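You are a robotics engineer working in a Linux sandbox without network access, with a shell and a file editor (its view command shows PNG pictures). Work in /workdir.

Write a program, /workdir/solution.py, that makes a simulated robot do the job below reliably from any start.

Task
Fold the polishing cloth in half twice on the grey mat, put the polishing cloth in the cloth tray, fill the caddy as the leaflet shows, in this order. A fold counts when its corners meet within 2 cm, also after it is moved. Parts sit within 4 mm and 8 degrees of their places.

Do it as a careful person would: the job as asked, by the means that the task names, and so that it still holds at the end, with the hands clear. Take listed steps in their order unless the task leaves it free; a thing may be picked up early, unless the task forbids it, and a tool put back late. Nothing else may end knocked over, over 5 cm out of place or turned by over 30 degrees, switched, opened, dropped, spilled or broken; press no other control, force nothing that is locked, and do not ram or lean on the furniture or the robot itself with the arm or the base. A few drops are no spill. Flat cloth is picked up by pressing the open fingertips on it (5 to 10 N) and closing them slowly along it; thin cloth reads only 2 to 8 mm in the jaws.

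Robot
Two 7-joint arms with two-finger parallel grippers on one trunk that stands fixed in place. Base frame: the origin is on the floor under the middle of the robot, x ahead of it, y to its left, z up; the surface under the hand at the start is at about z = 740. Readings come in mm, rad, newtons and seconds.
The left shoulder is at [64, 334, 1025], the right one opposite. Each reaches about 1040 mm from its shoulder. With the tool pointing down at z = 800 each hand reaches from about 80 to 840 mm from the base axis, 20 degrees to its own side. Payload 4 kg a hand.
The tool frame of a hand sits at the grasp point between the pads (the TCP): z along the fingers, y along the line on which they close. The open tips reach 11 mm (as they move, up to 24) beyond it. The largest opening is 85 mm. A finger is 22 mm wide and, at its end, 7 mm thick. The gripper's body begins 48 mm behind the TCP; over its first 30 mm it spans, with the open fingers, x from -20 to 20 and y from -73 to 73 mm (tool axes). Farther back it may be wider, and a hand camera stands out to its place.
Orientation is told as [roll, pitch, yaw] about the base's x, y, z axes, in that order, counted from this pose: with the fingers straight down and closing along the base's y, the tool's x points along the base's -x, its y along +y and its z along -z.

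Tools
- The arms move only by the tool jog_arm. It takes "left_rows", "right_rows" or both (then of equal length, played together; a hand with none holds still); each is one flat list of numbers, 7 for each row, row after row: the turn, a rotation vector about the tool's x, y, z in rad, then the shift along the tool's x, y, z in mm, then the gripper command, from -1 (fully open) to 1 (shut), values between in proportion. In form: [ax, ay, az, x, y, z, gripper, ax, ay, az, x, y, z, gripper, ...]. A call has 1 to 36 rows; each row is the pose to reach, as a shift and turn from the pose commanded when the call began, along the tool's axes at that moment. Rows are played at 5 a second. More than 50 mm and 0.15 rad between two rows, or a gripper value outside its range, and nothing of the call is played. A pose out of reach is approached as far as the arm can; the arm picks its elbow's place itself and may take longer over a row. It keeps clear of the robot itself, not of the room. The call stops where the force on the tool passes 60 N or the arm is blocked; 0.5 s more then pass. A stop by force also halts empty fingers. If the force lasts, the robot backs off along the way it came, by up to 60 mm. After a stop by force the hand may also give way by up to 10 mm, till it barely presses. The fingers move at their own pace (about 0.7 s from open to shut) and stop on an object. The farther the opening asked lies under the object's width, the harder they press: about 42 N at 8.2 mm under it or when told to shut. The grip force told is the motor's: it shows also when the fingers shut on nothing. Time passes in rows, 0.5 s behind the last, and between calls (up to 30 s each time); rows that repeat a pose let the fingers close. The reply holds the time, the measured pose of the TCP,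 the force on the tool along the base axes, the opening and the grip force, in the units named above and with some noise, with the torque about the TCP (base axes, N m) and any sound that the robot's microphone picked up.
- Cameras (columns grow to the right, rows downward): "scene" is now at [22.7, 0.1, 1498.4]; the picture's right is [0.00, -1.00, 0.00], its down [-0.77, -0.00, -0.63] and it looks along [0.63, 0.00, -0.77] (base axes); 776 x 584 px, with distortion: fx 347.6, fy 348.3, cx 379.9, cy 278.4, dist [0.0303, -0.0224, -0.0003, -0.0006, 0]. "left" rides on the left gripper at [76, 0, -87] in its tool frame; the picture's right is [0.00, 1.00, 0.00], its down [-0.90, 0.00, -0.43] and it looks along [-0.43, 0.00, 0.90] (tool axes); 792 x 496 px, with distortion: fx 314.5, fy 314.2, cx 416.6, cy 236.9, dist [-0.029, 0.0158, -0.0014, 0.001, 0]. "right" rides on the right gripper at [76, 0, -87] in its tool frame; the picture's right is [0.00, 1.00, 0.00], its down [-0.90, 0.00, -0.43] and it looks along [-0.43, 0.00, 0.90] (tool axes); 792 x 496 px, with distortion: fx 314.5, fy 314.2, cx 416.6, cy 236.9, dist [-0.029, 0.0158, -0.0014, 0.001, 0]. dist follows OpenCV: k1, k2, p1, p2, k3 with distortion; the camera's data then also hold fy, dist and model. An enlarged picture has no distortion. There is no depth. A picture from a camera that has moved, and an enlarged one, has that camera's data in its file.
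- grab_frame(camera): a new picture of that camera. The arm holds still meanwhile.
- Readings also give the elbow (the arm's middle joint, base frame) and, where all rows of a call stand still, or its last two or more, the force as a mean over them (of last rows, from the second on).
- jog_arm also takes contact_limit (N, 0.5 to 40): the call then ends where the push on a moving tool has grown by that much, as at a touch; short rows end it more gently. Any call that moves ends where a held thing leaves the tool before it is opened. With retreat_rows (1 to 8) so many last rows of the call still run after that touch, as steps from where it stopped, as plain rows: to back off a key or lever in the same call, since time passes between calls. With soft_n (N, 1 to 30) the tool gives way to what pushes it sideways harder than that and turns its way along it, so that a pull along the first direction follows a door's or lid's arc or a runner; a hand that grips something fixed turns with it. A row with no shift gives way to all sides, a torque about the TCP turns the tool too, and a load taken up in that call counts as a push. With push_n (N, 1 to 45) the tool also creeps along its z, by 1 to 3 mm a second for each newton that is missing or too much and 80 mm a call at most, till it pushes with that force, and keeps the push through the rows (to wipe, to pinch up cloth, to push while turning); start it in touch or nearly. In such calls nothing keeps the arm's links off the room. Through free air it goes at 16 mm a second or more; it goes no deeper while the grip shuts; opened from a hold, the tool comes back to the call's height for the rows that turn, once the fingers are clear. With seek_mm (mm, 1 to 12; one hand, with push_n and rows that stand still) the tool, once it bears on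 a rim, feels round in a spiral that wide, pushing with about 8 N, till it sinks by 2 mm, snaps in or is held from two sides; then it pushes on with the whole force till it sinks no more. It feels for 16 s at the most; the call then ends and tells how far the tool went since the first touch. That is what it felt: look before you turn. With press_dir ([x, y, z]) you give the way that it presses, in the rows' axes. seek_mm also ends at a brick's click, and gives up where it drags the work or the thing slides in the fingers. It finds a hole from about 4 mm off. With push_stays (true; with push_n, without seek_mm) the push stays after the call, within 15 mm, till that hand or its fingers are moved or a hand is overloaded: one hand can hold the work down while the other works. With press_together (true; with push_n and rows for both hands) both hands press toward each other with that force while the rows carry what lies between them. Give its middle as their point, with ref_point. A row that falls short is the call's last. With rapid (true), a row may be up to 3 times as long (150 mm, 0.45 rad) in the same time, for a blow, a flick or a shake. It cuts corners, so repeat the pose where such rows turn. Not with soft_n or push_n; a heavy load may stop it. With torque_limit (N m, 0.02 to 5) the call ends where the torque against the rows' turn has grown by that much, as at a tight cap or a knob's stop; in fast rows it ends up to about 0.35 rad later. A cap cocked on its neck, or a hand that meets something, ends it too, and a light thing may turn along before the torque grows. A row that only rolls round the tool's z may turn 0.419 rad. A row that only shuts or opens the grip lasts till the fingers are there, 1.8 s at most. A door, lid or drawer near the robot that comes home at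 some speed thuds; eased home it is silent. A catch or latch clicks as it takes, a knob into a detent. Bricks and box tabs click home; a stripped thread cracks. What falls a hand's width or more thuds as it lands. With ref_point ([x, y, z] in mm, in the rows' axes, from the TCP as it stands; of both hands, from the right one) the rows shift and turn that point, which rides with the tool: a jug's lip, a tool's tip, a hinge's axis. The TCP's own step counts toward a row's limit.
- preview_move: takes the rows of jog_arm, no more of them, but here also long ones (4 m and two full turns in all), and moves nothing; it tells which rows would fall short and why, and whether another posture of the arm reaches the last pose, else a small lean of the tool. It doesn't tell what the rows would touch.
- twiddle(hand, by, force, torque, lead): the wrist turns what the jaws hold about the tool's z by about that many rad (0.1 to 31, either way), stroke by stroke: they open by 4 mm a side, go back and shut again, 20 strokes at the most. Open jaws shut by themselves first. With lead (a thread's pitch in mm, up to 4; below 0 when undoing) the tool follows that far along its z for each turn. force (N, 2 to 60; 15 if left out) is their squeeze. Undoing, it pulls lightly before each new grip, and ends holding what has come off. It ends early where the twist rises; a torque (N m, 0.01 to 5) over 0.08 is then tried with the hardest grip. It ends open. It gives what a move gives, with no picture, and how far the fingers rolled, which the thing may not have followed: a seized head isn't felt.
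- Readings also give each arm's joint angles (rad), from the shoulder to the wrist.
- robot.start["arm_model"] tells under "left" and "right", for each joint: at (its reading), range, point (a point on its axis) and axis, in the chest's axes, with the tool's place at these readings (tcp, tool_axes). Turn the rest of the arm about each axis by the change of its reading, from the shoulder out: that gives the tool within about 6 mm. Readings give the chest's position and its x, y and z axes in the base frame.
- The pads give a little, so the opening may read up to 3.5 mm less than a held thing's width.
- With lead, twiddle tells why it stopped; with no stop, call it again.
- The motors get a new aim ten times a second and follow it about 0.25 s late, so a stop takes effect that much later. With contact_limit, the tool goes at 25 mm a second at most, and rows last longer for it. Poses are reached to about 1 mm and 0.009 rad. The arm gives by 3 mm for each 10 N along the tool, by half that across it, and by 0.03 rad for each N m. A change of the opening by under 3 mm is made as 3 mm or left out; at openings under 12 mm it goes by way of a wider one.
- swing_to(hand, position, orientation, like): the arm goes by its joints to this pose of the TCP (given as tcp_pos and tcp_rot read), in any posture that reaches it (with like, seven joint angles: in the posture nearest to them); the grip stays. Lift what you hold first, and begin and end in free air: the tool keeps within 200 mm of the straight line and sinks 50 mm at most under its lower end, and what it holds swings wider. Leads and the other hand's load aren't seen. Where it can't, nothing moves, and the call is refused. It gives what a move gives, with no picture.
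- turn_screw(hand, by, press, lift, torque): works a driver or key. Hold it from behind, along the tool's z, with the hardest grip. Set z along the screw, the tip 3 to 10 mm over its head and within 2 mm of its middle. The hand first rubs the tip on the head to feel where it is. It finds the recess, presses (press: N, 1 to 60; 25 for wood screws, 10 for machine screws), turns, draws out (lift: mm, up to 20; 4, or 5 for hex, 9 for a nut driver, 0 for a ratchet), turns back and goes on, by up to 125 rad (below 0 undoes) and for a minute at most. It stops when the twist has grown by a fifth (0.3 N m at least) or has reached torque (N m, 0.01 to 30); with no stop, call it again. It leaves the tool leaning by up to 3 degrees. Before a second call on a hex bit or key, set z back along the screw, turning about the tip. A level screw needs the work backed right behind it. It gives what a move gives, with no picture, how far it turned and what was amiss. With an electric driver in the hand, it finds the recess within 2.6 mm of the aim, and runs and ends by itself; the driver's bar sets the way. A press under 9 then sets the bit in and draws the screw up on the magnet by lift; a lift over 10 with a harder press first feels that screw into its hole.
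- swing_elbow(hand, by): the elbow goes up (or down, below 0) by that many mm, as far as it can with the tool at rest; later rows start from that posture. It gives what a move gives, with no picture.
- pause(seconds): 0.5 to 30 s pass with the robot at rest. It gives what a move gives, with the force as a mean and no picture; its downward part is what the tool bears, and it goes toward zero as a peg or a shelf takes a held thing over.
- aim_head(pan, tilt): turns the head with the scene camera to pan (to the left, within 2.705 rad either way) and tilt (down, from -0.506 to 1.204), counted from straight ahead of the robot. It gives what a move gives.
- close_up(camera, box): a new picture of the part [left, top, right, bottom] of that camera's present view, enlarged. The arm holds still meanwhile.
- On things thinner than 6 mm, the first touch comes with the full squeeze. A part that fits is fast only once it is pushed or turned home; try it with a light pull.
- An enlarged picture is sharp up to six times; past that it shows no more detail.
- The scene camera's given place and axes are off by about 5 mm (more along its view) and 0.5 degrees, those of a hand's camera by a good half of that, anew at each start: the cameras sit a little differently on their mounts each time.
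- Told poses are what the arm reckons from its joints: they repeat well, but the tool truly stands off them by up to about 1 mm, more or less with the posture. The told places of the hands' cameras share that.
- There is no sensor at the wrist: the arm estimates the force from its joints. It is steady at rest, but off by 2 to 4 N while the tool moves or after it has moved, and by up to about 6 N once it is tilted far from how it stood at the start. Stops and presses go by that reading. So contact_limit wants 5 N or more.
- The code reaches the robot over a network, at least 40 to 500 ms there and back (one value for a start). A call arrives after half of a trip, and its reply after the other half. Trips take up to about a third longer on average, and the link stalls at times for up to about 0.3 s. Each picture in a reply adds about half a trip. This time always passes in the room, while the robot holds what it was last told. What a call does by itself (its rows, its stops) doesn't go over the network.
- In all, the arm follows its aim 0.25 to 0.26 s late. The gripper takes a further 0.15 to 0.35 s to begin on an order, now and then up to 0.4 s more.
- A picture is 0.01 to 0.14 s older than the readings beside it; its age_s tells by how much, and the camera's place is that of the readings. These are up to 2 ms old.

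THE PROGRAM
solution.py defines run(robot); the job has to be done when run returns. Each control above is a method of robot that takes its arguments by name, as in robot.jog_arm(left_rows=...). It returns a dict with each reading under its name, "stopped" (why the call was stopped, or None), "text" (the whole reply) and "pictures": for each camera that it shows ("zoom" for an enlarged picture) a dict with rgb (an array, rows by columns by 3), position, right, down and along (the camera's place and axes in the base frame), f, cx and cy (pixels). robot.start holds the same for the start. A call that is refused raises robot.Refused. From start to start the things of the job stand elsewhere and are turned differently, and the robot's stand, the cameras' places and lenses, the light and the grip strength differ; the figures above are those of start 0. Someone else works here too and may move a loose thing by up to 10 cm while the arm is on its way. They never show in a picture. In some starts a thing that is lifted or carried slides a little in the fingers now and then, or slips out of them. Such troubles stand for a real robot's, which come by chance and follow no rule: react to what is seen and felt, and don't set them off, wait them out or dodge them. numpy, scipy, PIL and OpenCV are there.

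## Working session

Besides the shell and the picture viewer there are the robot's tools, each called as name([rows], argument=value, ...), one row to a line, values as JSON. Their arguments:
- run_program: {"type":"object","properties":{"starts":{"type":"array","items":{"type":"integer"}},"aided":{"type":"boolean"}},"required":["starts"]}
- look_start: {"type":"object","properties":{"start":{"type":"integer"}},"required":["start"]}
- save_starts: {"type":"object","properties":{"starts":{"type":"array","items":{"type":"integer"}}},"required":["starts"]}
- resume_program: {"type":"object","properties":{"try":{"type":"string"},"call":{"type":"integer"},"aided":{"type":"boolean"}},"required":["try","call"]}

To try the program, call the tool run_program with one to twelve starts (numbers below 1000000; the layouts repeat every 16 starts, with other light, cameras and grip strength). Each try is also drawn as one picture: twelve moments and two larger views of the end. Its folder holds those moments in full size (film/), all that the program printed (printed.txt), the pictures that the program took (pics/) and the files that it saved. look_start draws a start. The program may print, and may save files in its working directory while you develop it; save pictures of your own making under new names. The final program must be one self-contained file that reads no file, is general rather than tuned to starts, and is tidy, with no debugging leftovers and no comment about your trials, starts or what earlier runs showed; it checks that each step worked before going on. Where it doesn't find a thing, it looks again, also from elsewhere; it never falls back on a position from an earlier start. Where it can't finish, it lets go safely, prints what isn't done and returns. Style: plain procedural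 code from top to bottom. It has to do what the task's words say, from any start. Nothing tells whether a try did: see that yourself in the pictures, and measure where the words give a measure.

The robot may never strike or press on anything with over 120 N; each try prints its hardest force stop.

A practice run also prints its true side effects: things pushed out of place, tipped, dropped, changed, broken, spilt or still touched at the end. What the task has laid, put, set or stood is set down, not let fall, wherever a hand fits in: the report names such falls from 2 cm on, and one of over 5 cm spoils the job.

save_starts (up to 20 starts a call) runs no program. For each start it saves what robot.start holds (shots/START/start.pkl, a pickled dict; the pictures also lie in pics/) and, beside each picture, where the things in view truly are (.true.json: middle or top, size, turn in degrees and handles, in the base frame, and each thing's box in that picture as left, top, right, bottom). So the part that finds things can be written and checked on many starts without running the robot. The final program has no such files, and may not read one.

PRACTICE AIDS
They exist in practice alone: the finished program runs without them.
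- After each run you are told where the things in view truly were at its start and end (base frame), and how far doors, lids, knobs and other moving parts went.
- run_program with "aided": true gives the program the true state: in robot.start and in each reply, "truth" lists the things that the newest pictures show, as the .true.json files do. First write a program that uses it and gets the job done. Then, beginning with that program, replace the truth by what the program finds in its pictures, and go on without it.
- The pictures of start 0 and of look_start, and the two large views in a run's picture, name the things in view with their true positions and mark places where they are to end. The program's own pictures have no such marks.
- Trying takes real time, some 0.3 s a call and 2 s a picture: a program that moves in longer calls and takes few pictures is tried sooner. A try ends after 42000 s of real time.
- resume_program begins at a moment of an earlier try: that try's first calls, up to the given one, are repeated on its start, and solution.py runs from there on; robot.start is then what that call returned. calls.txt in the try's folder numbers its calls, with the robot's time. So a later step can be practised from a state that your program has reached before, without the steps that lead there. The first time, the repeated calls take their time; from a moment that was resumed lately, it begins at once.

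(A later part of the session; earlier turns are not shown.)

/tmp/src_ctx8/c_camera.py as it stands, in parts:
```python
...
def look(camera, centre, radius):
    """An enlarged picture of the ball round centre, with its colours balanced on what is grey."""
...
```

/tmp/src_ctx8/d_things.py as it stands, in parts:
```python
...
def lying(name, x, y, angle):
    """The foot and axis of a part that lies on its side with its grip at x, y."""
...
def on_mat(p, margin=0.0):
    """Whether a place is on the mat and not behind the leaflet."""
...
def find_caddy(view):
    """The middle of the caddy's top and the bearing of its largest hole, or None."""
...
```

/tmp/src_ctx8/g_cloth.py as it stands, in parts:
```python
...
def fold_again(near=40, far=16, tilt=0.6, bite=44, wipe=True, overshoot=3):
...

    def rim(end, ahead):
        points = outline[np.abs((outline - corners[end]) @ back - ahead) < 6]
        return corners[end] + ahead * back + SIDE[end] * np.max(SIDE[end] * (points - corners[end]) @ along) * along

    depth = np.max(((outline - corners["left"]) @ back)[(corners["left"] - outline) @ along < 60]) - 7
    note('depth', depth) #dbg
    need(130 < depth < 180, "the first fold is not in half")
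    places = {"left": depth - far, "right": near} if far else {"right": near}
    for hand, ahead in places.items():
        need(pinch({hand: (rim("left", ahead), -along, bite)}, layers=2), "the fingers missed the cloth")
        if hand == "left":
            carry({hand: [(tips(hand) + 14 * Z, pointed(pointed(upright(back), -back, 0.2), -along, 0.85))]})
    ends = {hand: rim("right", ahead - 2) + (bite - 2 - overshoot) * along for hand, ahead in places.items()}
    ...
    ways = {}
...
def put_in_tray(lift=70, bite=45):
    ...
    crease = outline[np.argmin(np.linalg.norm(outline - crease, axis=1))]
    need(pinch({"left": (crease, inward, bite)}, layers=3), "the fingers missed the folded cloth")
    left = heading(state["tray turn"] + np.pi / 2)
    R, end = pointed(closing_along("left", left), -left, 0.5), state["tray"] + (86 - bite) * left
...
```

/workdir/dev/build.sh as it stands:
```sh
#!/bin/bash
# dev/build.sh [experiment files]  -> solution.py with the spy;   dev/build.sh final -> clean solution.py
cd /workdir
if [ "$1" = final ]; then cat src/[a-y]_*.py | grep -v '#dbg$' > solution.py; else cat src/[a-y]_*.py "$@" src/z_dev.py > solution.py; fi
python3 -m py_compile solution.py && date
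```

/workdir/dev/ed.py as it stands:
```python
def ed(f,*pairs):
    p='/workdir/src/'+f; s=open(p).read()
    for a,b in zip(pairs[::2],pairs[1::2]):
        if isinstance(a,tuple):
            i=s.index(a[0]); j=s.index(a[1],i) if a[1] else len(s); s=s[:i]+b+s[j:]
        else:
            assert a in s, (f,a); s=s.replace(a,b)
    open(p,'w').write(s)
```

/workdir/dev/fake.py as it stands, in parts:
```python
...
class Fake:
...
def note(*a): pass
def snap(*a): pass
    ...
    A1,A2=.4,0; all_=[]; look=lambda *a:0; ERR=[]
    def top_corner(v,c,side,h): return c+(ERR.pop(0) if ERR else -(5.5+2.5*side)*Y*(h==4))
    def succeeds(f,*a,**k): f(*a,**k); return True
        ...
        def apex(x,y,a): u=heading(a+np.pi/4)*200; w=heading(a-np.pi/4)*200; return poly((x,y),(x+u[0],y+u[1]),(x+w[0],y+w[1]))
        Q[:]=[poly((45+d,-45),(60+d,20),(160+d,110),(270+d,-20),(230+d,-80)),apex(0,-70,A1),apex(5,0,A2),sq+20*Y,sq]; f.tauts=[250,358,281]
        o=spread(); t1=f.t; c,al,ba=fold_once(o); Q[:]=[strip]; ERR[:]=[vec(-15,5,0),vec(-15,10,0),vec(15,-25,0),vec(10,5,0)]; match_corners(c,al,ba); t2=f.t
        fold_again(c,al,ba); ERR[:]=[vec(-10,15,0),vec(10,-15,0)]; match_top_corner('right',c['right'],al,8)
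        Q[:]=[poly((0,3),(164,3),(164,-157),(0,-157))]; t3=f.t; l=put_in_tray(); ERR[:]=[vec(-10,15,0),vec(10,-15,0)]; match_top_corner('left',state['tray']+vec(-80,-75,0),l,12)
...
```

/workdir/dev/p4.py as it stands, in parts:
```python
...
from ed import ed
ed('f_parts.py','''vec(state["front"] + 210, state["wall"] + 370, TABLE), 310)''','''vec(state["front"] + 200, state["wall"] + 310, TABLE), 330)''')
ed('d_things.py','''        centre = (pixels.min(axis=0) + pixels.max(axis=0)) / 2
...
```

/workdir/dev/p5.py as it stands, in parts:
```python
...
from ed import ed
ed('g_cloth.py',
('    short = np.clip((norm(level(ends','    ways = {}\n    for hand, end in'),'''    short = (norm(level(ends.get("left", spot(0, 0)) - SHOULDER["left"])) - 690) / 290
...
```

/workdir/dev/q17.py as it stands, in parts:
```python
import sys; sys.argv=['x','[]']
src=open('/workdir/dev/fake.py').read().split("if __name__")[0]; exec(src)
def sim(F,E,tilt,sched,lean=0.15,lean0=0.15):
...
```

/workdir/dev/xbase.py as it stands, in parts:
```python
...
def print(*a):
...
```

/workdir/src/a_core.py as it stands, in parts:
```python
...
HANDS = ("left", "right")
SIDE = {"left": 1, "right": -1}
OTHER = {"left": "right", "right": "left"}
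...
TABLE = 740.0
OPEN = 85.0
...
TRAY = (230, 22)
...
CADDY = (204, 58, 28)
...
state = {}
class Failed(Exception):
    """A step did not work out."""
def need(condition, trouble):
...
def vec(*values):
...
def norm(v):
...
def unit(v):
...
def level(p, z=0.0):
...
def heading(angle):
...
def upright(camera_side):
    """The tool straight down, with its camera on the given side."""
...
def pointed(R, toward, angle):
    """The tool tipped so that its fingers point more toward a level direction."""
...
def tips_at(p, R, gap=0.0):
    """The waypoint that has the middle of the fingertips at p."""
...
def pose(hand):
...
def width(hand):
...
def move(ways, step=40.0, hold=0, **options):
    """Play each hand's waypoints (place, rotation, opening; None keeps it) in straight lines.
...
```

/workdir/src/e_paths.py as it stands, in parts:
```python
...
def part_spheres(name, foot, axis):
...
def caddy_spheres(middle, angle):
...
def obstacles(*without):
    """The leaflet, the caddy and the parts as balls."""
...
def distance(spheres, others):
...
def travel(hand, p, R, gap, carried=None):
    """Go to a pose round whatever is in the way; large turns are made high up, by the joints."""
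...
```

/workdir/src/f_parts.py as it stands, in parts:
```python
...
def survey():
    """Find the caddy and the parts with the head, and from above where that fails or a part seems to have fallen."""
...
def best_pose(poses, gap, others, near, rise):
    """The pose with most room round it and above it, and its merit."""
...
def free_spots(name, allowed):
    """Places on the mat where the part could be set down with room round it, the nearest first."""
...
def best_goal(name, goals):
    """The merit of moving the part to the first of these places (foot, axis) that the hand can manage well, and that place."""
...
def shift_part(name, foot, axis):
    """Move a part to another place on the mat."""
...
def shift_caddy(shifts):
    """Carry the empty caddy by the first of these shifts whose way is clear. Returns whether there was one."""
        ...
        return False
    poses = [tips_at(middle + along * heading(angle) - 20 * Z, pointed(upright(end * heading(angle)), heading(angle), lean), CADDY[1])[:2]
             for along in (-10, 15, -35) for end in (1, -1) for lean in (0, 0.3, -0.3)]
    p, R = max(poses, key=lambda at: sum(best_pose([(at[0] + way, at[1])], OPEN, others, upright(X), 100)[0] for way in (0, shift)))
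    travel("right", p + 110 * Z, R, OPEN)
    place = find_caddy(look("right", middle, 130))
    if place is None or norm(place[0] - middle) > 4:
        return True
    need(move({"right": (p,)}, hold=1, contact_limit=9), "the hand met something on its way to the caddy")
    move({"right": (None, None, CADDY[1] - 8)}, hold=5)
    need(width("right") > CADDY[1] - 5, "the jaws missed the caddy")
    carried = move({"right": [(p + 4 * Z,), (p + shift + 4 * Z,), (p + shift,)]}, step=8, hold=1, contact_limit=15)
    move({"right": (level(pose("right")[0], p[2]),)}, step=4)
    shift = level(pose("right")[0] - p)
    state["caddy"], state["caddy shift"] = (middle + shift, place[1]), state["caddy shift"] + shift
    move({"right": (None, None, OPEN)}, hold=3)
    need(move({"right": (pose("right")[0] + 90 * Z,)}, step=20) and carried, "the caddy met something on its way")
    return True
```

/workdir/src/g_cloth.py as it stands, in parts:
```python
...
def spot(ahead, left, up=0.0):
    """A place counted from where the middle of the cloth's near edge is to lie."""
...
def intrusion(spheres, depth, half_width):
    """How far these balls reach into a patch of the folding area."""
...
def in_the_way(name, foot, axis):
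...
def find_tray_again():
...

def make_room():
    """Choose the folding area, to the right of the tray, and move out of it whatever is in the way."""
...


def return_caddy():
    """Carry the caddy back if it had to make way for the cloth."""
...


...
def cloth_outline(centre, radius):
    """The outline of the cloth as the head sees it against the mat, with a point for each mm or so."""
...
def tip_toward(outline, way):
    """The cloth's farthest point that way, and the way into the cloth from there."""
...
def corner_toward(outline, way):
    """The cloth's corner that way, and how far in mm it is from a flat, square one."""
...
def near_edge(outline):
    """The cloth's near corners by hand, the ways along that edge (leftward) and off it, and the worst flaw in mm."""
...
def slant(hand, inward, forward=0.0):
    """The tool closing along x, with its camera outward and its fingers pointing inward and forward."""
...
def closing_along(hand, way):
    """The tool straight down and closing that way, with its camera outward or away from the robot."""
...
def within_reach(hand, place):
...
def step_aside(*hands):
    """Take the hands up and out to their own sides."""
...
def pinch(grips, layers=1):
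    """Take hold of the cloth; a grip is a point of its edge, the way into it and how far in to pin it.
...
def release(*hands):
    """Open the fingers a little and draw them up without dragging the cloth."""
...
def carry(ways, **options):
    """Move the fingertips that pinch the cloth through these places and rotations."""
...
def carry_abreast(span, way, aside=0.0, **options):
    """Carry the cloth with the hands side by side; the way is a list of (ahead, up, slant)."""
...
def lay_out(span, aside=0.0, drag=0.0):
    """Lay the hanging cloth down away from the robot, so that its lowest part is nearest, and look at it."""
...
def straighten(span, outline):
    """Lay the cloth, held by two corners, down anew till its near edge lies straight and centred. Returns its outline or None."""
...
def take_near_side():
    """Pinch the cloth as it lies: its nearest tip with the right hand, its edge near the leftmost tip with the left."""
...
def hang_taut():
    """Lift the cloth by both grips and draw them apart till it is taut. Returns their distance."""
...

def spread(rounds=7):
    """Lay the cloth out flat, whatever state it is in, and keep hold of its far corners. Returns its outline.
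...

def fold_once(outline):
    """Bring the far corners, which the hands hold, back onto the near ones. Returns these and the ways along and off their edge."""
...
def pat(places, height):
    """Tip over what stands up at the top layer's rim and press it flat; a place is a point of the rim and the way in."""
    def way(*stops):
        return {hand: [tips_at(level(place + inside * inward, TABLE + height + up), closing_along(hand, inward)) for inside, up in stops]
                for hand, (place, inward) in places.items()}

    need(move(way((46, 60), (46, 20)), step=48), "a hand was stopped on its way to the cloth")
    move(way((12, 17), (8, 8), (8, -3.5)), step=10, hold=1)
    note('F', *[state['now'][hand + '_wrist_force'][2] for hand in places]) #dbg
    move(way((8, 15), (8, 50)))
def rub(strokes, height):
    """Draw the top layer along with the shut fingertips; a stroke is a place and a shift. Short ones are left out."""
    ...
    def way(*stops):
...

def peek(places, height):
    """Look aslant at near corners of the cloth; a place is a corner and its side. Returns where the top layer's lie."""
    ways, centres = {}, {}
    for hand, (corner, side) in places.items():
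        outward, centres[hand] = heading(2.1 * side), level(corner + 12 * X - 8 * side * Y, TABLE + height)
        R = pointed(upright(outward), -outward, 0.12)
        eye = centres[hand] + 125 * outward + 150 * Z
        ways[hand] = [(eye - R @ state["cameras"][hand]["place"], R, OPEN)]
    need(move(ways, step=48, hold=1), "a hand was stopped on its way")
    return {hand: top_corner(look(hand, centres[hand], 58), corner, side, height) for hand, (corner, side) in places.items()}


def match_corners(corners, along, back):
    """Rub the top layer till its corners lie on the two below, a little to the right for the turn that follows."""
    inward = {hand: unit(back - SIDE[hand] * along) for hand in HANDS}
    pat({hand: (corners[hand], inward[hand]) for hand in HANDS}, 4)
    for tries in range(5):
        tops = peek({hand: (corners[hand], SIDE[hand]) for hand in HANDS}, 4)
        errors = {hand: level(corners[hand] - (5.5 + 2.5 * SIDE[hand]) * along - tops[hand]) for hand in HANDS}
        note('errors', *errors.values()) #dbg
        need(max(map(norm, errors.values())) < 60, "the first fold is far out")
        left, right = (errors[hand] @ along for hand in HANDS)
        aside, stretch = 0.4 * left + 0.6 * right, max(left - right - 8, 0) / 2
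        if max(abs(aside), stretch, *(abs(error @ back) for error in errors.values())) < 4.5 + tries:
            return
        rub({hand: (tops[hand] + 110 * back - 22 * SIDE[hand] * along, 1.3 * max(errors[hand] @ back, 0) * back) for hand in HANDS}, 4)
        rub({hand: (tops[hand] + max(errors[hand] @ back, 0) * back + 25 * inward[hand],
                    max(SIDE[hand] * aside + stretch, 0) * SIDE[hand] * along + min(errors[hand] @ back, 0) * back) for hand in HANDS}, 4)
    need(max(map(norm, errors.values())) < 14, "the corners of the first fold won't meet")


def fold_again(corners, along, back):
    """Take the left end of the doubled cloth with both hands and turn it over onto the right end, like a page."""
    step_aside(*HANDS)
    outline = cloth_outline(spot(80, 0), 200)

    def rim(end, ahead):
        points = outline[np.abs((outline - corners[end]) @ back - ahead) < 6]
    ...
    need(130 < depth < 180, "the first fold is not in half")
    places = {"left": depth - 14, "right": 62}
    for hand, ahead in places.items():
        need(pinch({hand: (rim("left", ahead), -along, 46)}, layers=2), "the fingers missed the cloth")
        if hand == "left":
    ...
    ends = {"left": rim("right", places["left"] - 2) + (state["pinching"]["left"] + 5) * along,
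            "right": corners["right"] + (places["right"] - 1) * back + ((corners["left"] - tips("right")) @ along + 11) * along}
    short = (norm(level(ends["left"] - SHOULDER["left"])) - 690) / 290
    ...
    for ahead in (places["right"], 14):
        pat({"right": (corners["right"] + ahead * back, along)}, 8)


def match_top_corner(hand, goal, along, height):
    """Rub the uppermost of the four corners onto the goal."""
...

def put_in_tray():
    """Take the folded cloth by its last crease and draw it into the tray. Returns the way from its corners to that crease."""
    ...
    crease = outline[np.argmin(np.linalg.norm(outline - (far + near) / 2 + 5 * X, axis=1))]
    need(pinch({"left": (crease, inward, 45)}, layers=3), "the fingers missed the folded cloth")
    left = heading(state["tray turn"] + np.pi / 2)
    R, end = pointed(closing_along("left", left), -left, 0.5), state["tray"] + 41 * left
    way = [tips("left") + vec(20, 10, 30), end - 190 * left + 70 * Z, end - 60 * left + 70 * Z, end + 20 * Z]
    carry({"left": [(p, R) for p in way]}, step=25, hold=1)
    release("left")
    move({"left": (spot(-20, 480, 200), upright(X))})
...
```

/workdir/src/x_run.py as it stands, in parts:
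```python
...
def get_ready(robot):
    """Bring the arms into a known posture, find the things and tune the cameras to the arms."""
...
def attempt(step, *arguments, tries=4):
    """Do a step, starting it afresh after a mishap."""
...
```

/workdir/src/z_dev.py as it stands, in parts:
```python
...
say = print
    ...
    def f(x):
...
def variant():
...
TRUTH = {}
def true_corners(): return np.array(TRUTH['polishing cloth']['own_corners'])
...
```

```bash
cd /workdir; python3 - <<'E'
exec(open('/workdir/dev/ed.py').read())
ed('f_parts.py',
('    poses = [tips_at(middle + along * heading(angle) - 20','    place = find_caddy(look("right", middle, 130))'),
'''    poses = [tips_at(middle + along * heading(angle) - 20 * Z, pointed(upright(end * heading(angle)), heading(angle), lean), CADDY[1])[:2]
             for along in (-10, 15, -35, 40, -60) for end in (1, -1) for lean in (0, 0.3, -0.3)]
    gap = CADDY[1] + 20

    def merit(p, R):
        return min(best_pose([(p + way, R)], gap, others, upright(X), 100)[0] for way in (0, shift)) - norm(level(p - middle)) / 30

    p, R = max(poses, key=lambda at: merit(*at))
    note('caddy grip', shift, merit(p, R)) #dbg
    if merit(p, R) < 4:
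        return False
    travel("right", p + 110 * Z, R, gap)
''',
'''    move({"right": (None, None, OPEN)}, hold=3)
    need(move({"right": (pose("right")[0] + 90''','''    move({"right": (None, None, gap)}, hold=3)
    need(move({"right": (pose("right")[0] + 90''')
ed('g_cloth.py',
('def make_room():','def return_caddy'),
'''def move_away(name, room):
    """Set a part down outside the folding area, with that much room round it."""
    standing = state["parts"][name][1][2] > 0.9 or name != "lens brush"
    goals = [place for p in free_spots(name, lambda p: p[1] < spot(0, -200)[1])
             for place in ([(p, Z)] if standing else [lying(name, *p[:2], turn) for turn in (np.pi, -np.pi / 2)])]
    others = obstacles(name)
    _, goal = best_goal(name, [goal for goal in goals if not in_the_way(name, *goal) and distance(part_spheres(name, *goal), others) > room
                               and on_mat(goal[0], 15) and on_mat(goal[0] + 125 * goal[1], 15)][:12])
    need(goal, f"there is no place to put the {name}")
    shift_part(name, *goal)


def make_room():
    """Choose the folding area, to the right of the tray, and move out of it whatever is in the way."""
    for _ in range(8):
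        survey()
        find_tray_again()
        edge = state["tray"][1] - TRAY[0] / 2 * (1 + abs(np.sin(state["tray turn"])))
        state["origin"] = vec(np.clip(395, state["front"] + 55, state["front"] + 120), min(edge - 207, state["wall"] + 530), TABLE)
        name = next((name for name, place in state["parts"].items() if in_the_way(name, *place)), None)
        middle, angle = state["caddy"]
        caddy = caddy_spheres(middle, angle)
        blocks = intrusion(caddy, 150, 160) > 0
        shifts = sorted((vec(x, -y, 0) for x in range(0, 200, 10) for y in range(0, 160, 10)), key=norm)
        shifts = [shift for patch in [(200, 197)] + [(162, 172)] * bool(blocks) for shift in shifts if intrusion(caddy + [*shift, 0], *patch) < 0]
        if intrusion(caddy, 190, 185) > 0 and shift_caddy(shifts):
            continue
        if name:
            move_away(name, 15)
        elif blocks and state["parts"]:
            move_away(min(state["parts"], key=lambda name: distance(part_spheres(name, *state["parts"][name]), caddy)), 60)
        else:
            return


''',
('def spread(','def fold_once'),
'''def trail(hand):
    """Let the cloth hang from one hand and lay it down so that its lowest part lies near the other. Returns its outline."""
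    step_aside(OTHER[hand])
    carry({hand: [(spot(ahead, SIDE[hand] * out, up), slant(hand, inward, inward / 5))
                  for ahead, out, up, inward in ((150, 110, 220, 0.45), (20, 40, 365, 0.6), (0, 20, 365, 0.6), (0, 20, 365, 0.6),
                                                 (90, 70, 240, 0.6), (230, 170, 55, 0.6))]}, step=30)
    return cloth_outline(spot(110, 0), 230)


def can_take(hand, tip, inward):
    """Whether this hand gets at a tip of the cloth while the other holds its far side."""
    ahead, left, _ = tip - state["origin"]
    return -SIDE[hand] * left < min(120, 150 - 1.2 * ahead) and within_reach(hand, tip + 32 * inward)


def spread():
    """Lay the cloth out flat, whatever state it is in, and keep hold of its far corners. Returns its outline.

    Whichever way a cloth hangs, its lowest point is a corner. So each hand in turn takes the lowest point,
    till they hold the two ends of one edge.
    """
    take_near_side()
    hand, by_corner = "right", dict.fromkeys(HANDS, False)
    for _ in range(8):
        span = hang_taut()
        outline = lay_out(span, drag=30 * (255 < span < 308))
        corners, along, back, flaw = near_edge(outline)
        open_wide = span < 310 and along[1] > 0.9 and flaw < 20
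        if 255 < span < 308 and along[1] > 0.9 and flaw < (45 if all(by_corner.values()) else 12):
            if min(corner[0] for corner in corners.values()) < spot(16, 0)[0]:
                outline, open_wide = straighten(span, outline), True
                if outline is not None:
                    return outline
        if open_wide:
            carry_abreast(span, [(235, 36, 0.3)])
            release(*HANDS)
            step_aside(*HANDS)
            outline = cloth_outline(spot(110, 0), 230)
            corners, along, back, _ = near_edge(outline)
            grips = {hand: (corners[hand], unit(back - SIDE[hand] * along), 32) for hand in HANDS}
            flaws = {hand: corner_toward(outline, SIDE[hand] * Y - X)[1] for hand in HANDS}
        else:
            if by_corner[hand] and not can_take(hand, *tip_toward(outline, -X)):
                hand = OTHER[hand]
            if span <= 330:
                carry_abreast(span, [(240, 48, 0.6)])
            release(hand)
            if not can_take(hand, *tip_toward(outline, -X)):
                outline = trail(OTHER[hand])
            tip, inward = tip_toward(outline, -X)
            grips, flaws = {hand: (tip, inward, 32)}, {hand: corner_toward(outline, -X)[1]}
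            note('tip', hand, tip - state['origin'], inward, flaws[hand]) #dbg
            hand = OTHER[hand]
        need(pinch(grips), "the fingers can't get hold of the cloth")
        by_corner.update({hand: flaw < 14 and width(hand) < 3.6 for hand, flaw in flaws.items()})
    raise Failed("the cloth won't lie flat")


''',
'''    need(move(way((46, 60), (46, 20)), step=48), "a hand was stopped on its way to the cloth")
    move(way((12, 17), (8, 8), (8, -3.5)), step=10, hold=1)
''','''    need(move(way((42, 60), (42, 25)), step=48), "a hand was stopped on its way to the cloth")
    move(way((40, 13), (12, 11), (8, 6), (8, -3.5)), step=10, hold=1)
''',
'''TABLE + height + up), closing_along(hand, inward)) for inside''','''TABLE + height + up), upright(state["aim"][hand][1][:, 0])) for inside''',
('def peek(','def fold_again'),
'''def peek(places, height):
    """Look aslant at near corners of the cloth; a place is a corner and its side. Returns where the top layer's and the lowest lie."""
    views = {hand: [] for hand in places}
    for out, up, tip in ((30, 190, -0.3), (125, 150, 0.12)):
        ways, centres = {}, {}
        for hand, (corner, side) in places.items():
            outward, centres[hand] = heading(2.1 * side), level(corner + 12 * X - 8 * side * Y, TABLE + height)
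            R = pointed(upright(outward), -outward, max(tip, 0))
            eye = centres[hand] + out * outward + up * Z
            ways[hand] = [(eye - R @ state["cameras"][hand]["place"], R, OPEN)]
        need(move(ways, step=48, hold=1), "a hand was stopped on its way")
        for hand in places:
            views[hand].append(look(hand, centres[hand], 58))
    return {hand: layer_corners(views[hand], corner, side, height) for hand, (corner, side) in places.items()}


def match_corners(corners, along, back):
    """Rub the top layer till its corners lie on the two below, a little to the right for the turn that follows. Returns the lower two."""
    inward = {hand: unit(back - SIDE[hand] * along) for hand in HANDS}
    pat({hand: (corners[hand], inward[hand]) for hand in HANDS}, 4)
    for tries in range(5):
        seen = peek({hand: (corners[hand], SIDE[hand]) for hand in HANDS}, 4)
        tops, corners = ({hand: seen[hand][layer] for hand in HANDS} for layer in (0, 1))
        errors = {hand: corners[hand] - (5.5 + 2.5 * SIDE[hand]) * along - tops[hand] for hand in HANDS}
        note('errors', *errors.values()) #dbg
        need(max(map(norm, errors.values())) < 60, "the first fold is far out")
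        left, right = (errors[hand] @ along for hand in HANDS)
        aside, stretch = 0.4 * left + 0.6 * right, max(left - right - 8, 0) / 2
        if max(abs(aside), stretch, *(abs(error @ back) for error in errors.values())) < 4.5 + 2 * tries:
            return corners
        rub({hand: (tops[hand] + 110 * back - 22 * SIDE[hand] * along, 1.3 * max(errors[hand] @ back, 0) * back) for hand in HANDS}, 4)
        rub({hand: (tops[hand] + max(errors[hand] @ back, 0) * back + 28 * inward[hand],
                    1.2 * max(SIDE[hand] * aside + stretch, 0) * SIDE[hand] * along + min(errors[hand] @ back, 0) * back) for hand in HANDS}, 4)
    raise Failed("the corners of the first fold won't meet")


''',
'''def fold_again(corners, along, back):
    """Take the left end of the doubled cloth with both hands and turn it over onto the right end, like a page."""
''','''def fold_again(corners, near=64, bite=41):
    """Take the left end of the doubled cloth with both hands and turn it over onto the right end, like a page."""
    along = unit(corners["left"] - corners["right"])
    back = np.cross(along, Z)
''',
'"right": 62}','"right": near}','-along, 46)}, layers=2)','-along, bite)}, layers=2)',
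'(places["right"] - 1) * back','(places["right"] - 4) * back',
'''        pat({"right": (corners["right"] + ahead * back, along)}, 8)
''','''        pat({"right": (corners["right"] + ahead * back, along)}, 8)
    return along
''',
('def match_top_corner','def put_in_tray'),
'''def match_top_corner(hand, corner, along, height):
    """Rub the uppermost of the four corners onto the lowest."""
    back = np.cross(along, Z)
    diagonal = unit(along + back)
    for tries in range(4):
        top, corner = peek({hand: (corner, -1)}, height)[hand]
        error = corner + 2 * back - top
        note('error', error) #dbg
        need(norm(error) < 60, "the second fold is far out")
        if norm(error) < 6 + 2 * tries:
            return
        inward = max(error @ along, 0) * along + max(error @ back, 0) * back
        rub({hand: (top + 100 * unit(inward) + 25 * diagonal, 1.2 * inward)}, height)
        rub({hand: (top + inward + 30 * diagonal, 1.1 * (error - inward))}, height)
        pat({hand: (corner, diagonal)}, height)


''',
'def put_in_tray():','def put_in_tray(bite=28):',
'(crease, inward, 45)}, layers=3), "the fingers missed the folded cloth")','(crease, inward, bite)}, layers=3), "the fingers missed the folded cloth")\n    snap("pinched", spot(80, -70), 150) #dbg',
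'state["tray"] + 41 * left','state["tray"] + (95 - bite) * left',
'''    carry({"left": [(p, R) for p in way]}, step=25, hold=1)
''','''    carry({"left": [(p, R) for p in way[:2]]}, step=25) #dbg
    snap("lifted", spot(80, 0), 150); way = way[2:] #dbg
    carry({"left": [(p, R) for p in way]}, step=25, hold=1)
''')
E
cat > dev/j2.py <<'E'


def layer_corners(views, corner, side, height):
    k = true_corners(); want = state['want'][side]
    note('K', 'peek', k - state['origin'], TRUTH['polishing cloth']['top_z'] - 740, round(cdist(k, k).max()))
    return level(k[want[0]], TABLE), level(k[want[1]], TABLE)
def fold_all(v):
    near, bite, bite3 = (60, 72)[v % 2], (39, 42)[v // 2 % 2], (22, 28, 34)[v % 3]; note('V', near, bite, bite3); state['round'] = state.get('round', 0) + 1
    if state['round'] == 1: make_room(); note('origin', state['origin'], state['front'])
    o = spread(); k = true_corners(); far = np.argsort(-k[:, 2] - k[:, 0]); note('K', 'flat', k - state['origin'])
    state['want'] = {s: [max(part, key=lambda i: s * k[i, 1]) for part in (far[:2], far[2:])] for s in (1, -1)}
    corners = match_corners(*fold_once(o))
    along = fold_again(corners, near, bite); state['want'] = {-1: (state['want'][1][1], state['want'][-1][1])}
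    match_top_corner('right', corners['right'], along, 8)
    need(state['round'] > 1 or v not in (0, 7), 'forced restart')
    left = put_in_tray(bite3)
    c = corner_toward(cloth_outline(state['tray'], 150), -X - Y)[0]
    match_top_corner('left', c, left, 12)
    move({"left": (spot(-20, 480, 200), upright(X))}); snap('end', state['tray'], 150); k = true_corners(); say('spread', round(cdist(k, k).max(), 1))
def experiment(robot):
    get_ready(robot)
    try: attempt(fold_all, variant() % 12, tries=2)
    except Failed as e: say('gave up cloth', e); snap('lost', spot(100, 0), 300)
E
python3 - <<'E'
s=open('/workdir/dev/fake.py').read()
s=s.replace("def top_corner(v,c,side,h): return c+(ERR.pop(0) if ERR else -(5.5+2.5*side)*Y*(h==4))","def layer_corners(v,c,side,h): return c+(ERR.pop(0) if ERR else -(5.5+2.5*side)*Y*(h==4)),c")
s=s.replace("fold_again(c,al,ba)","fold_again(c,72)").replace("apex(0,-70,A1),apex(5,0,A2),sq+20*Y,sq]; f.tauts=[250,358,281]","apex(180,-70,A1),apex(0,-20,A1),apex(180,60,A2),apex(5,0,A2),sq+20*Y,sq]; f.tauts=[250,250,281]")
open('/workdir/dev/fake.py','w').write(s)
E
python3 dev/fake.py 2>&1 | cut -c1-200 | tail -40
```

```text
253 135 0 129 169 256 324
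303 185 0 129 169 256 324
353 185 0 129 169 256 324
353 135 0 129 169 256 325
353 85 0 129 169 256 325
403 185 0 129 169 256 325
403 135 0 129 169 256 325
453 85 0 130 169 256 325
sweep<take_near_side1227 wall=197.88@303/185 lim=0.48@253/135 j6=0.44@253/135 wr=34.38@453/85 sep=34.38@453/85 [15, 15, 5, 8]
hang_taut<spread       wall=82.18@453/85 lim=0.44@453/85 j6=0.51@253/135 wr=52.32@453/85 sep=51.13@453/85 [14, 9, 0, 14]
sweep<spread           wall=61.76@453/85 lim=0.46@353/85 j6=0.61@253/135 wr=138.83@353/85 sep=135.73@453/85 [2, 9, 5, 8]
trail<spread           wall=61.76@453/85 lim=0.54@253/135 j6=0.91@253/135 wr=331.90@353/85 sep=265.26@453/85 [12, 3, 14, 31]
straighten<spread      wall=69.66@303/185 lim=0.45@453/85 j6=0.84@453/85 wr=315.50@453/85 sep=266.62@453/85 [3, 2, 0, 16]
lay_out<straighten     wall=69.66@303/185 lim=0.37@253/135 j6=0.70@253/135 wr=300.68@453/85 sep=266.12@453/85 [3, 2, 14, 19]
peek<match_corners     wall=175.03@453/85 lim=0.18@253/135 j6=0.49@303/185 wr=84.74@353/85 sep=84.74@353/85 [24, 25, 10, 11]
step_aside<fold_again1385 wall=107.84@353/185 lim=0.20@253/135 j6=0.54@303/185 wr=238.40@353/85 sep=238.40@353/85 [24, 25, 0, 16]
sweep<fold_again1398   wall=108.50@353/135 lim=0.47@253/135 j6=0.65@353/85 wr=84.76@403/135 sep=-0.87@403/135 [8, 18, 4, 6]
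fold_again1412         wall=94.44@353/85 lim=0.31@253/135 j6=0.03@353/85 wr=82.21@453/85 sep=16.65@253/135 [8, 18, 0, 13]
fold_again1413         wall=97.11@353/85 lim=0.31@253/135 j6=0.04@353/85 wr=82.21@453/85 sep=11.24@253/135 [8, 18, 0, 2]
fold_again1416         wall=63.15@253/135 lim=0.30@253/135 j6=0.05@353/85 wr=60.52@453/85 sep=11.24@253/135 [8, 18, 3, 9]
step_aside<fold_again1418 wall=232.70@403/185 lim=0.38@253/135 j6=0.44@253/135 wr=60.52@453/85 sep=14.63@453/85 [8, 18, 0, 11]
peek<match_top_corner  wall=108.50@353/185 lim=0.18@253/135 j6=0.56@253/135 wr=263.95@353/85 sep=263.95@353/85 [22, 25, 14, 16]
step_aside<put_in_tray wall=107.84@353/185 lim=0.20@253/135 j6=0.59@253/135 wr=348.02@353/85 sep=348.02@353/85 [22, 25, 0, 16]
```

```bash
cd /workdir; sed -i 's/(60, 72)\[v % 2\]/(60, 68)[v % 2]/' dev/j2.py; dev/build.sh dev/j2.py; python3 -c "print([16*(72+v)+l for v,l in enumerate([5,3,9,4,8,12,7,11,13,14,15,6])])"
```

```text
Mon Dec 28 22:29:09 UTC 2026
[1157, 1171, 1193, 1204, 1224, 1244, 1255, 1275, 1293, 1310, 1327, 1334]
```

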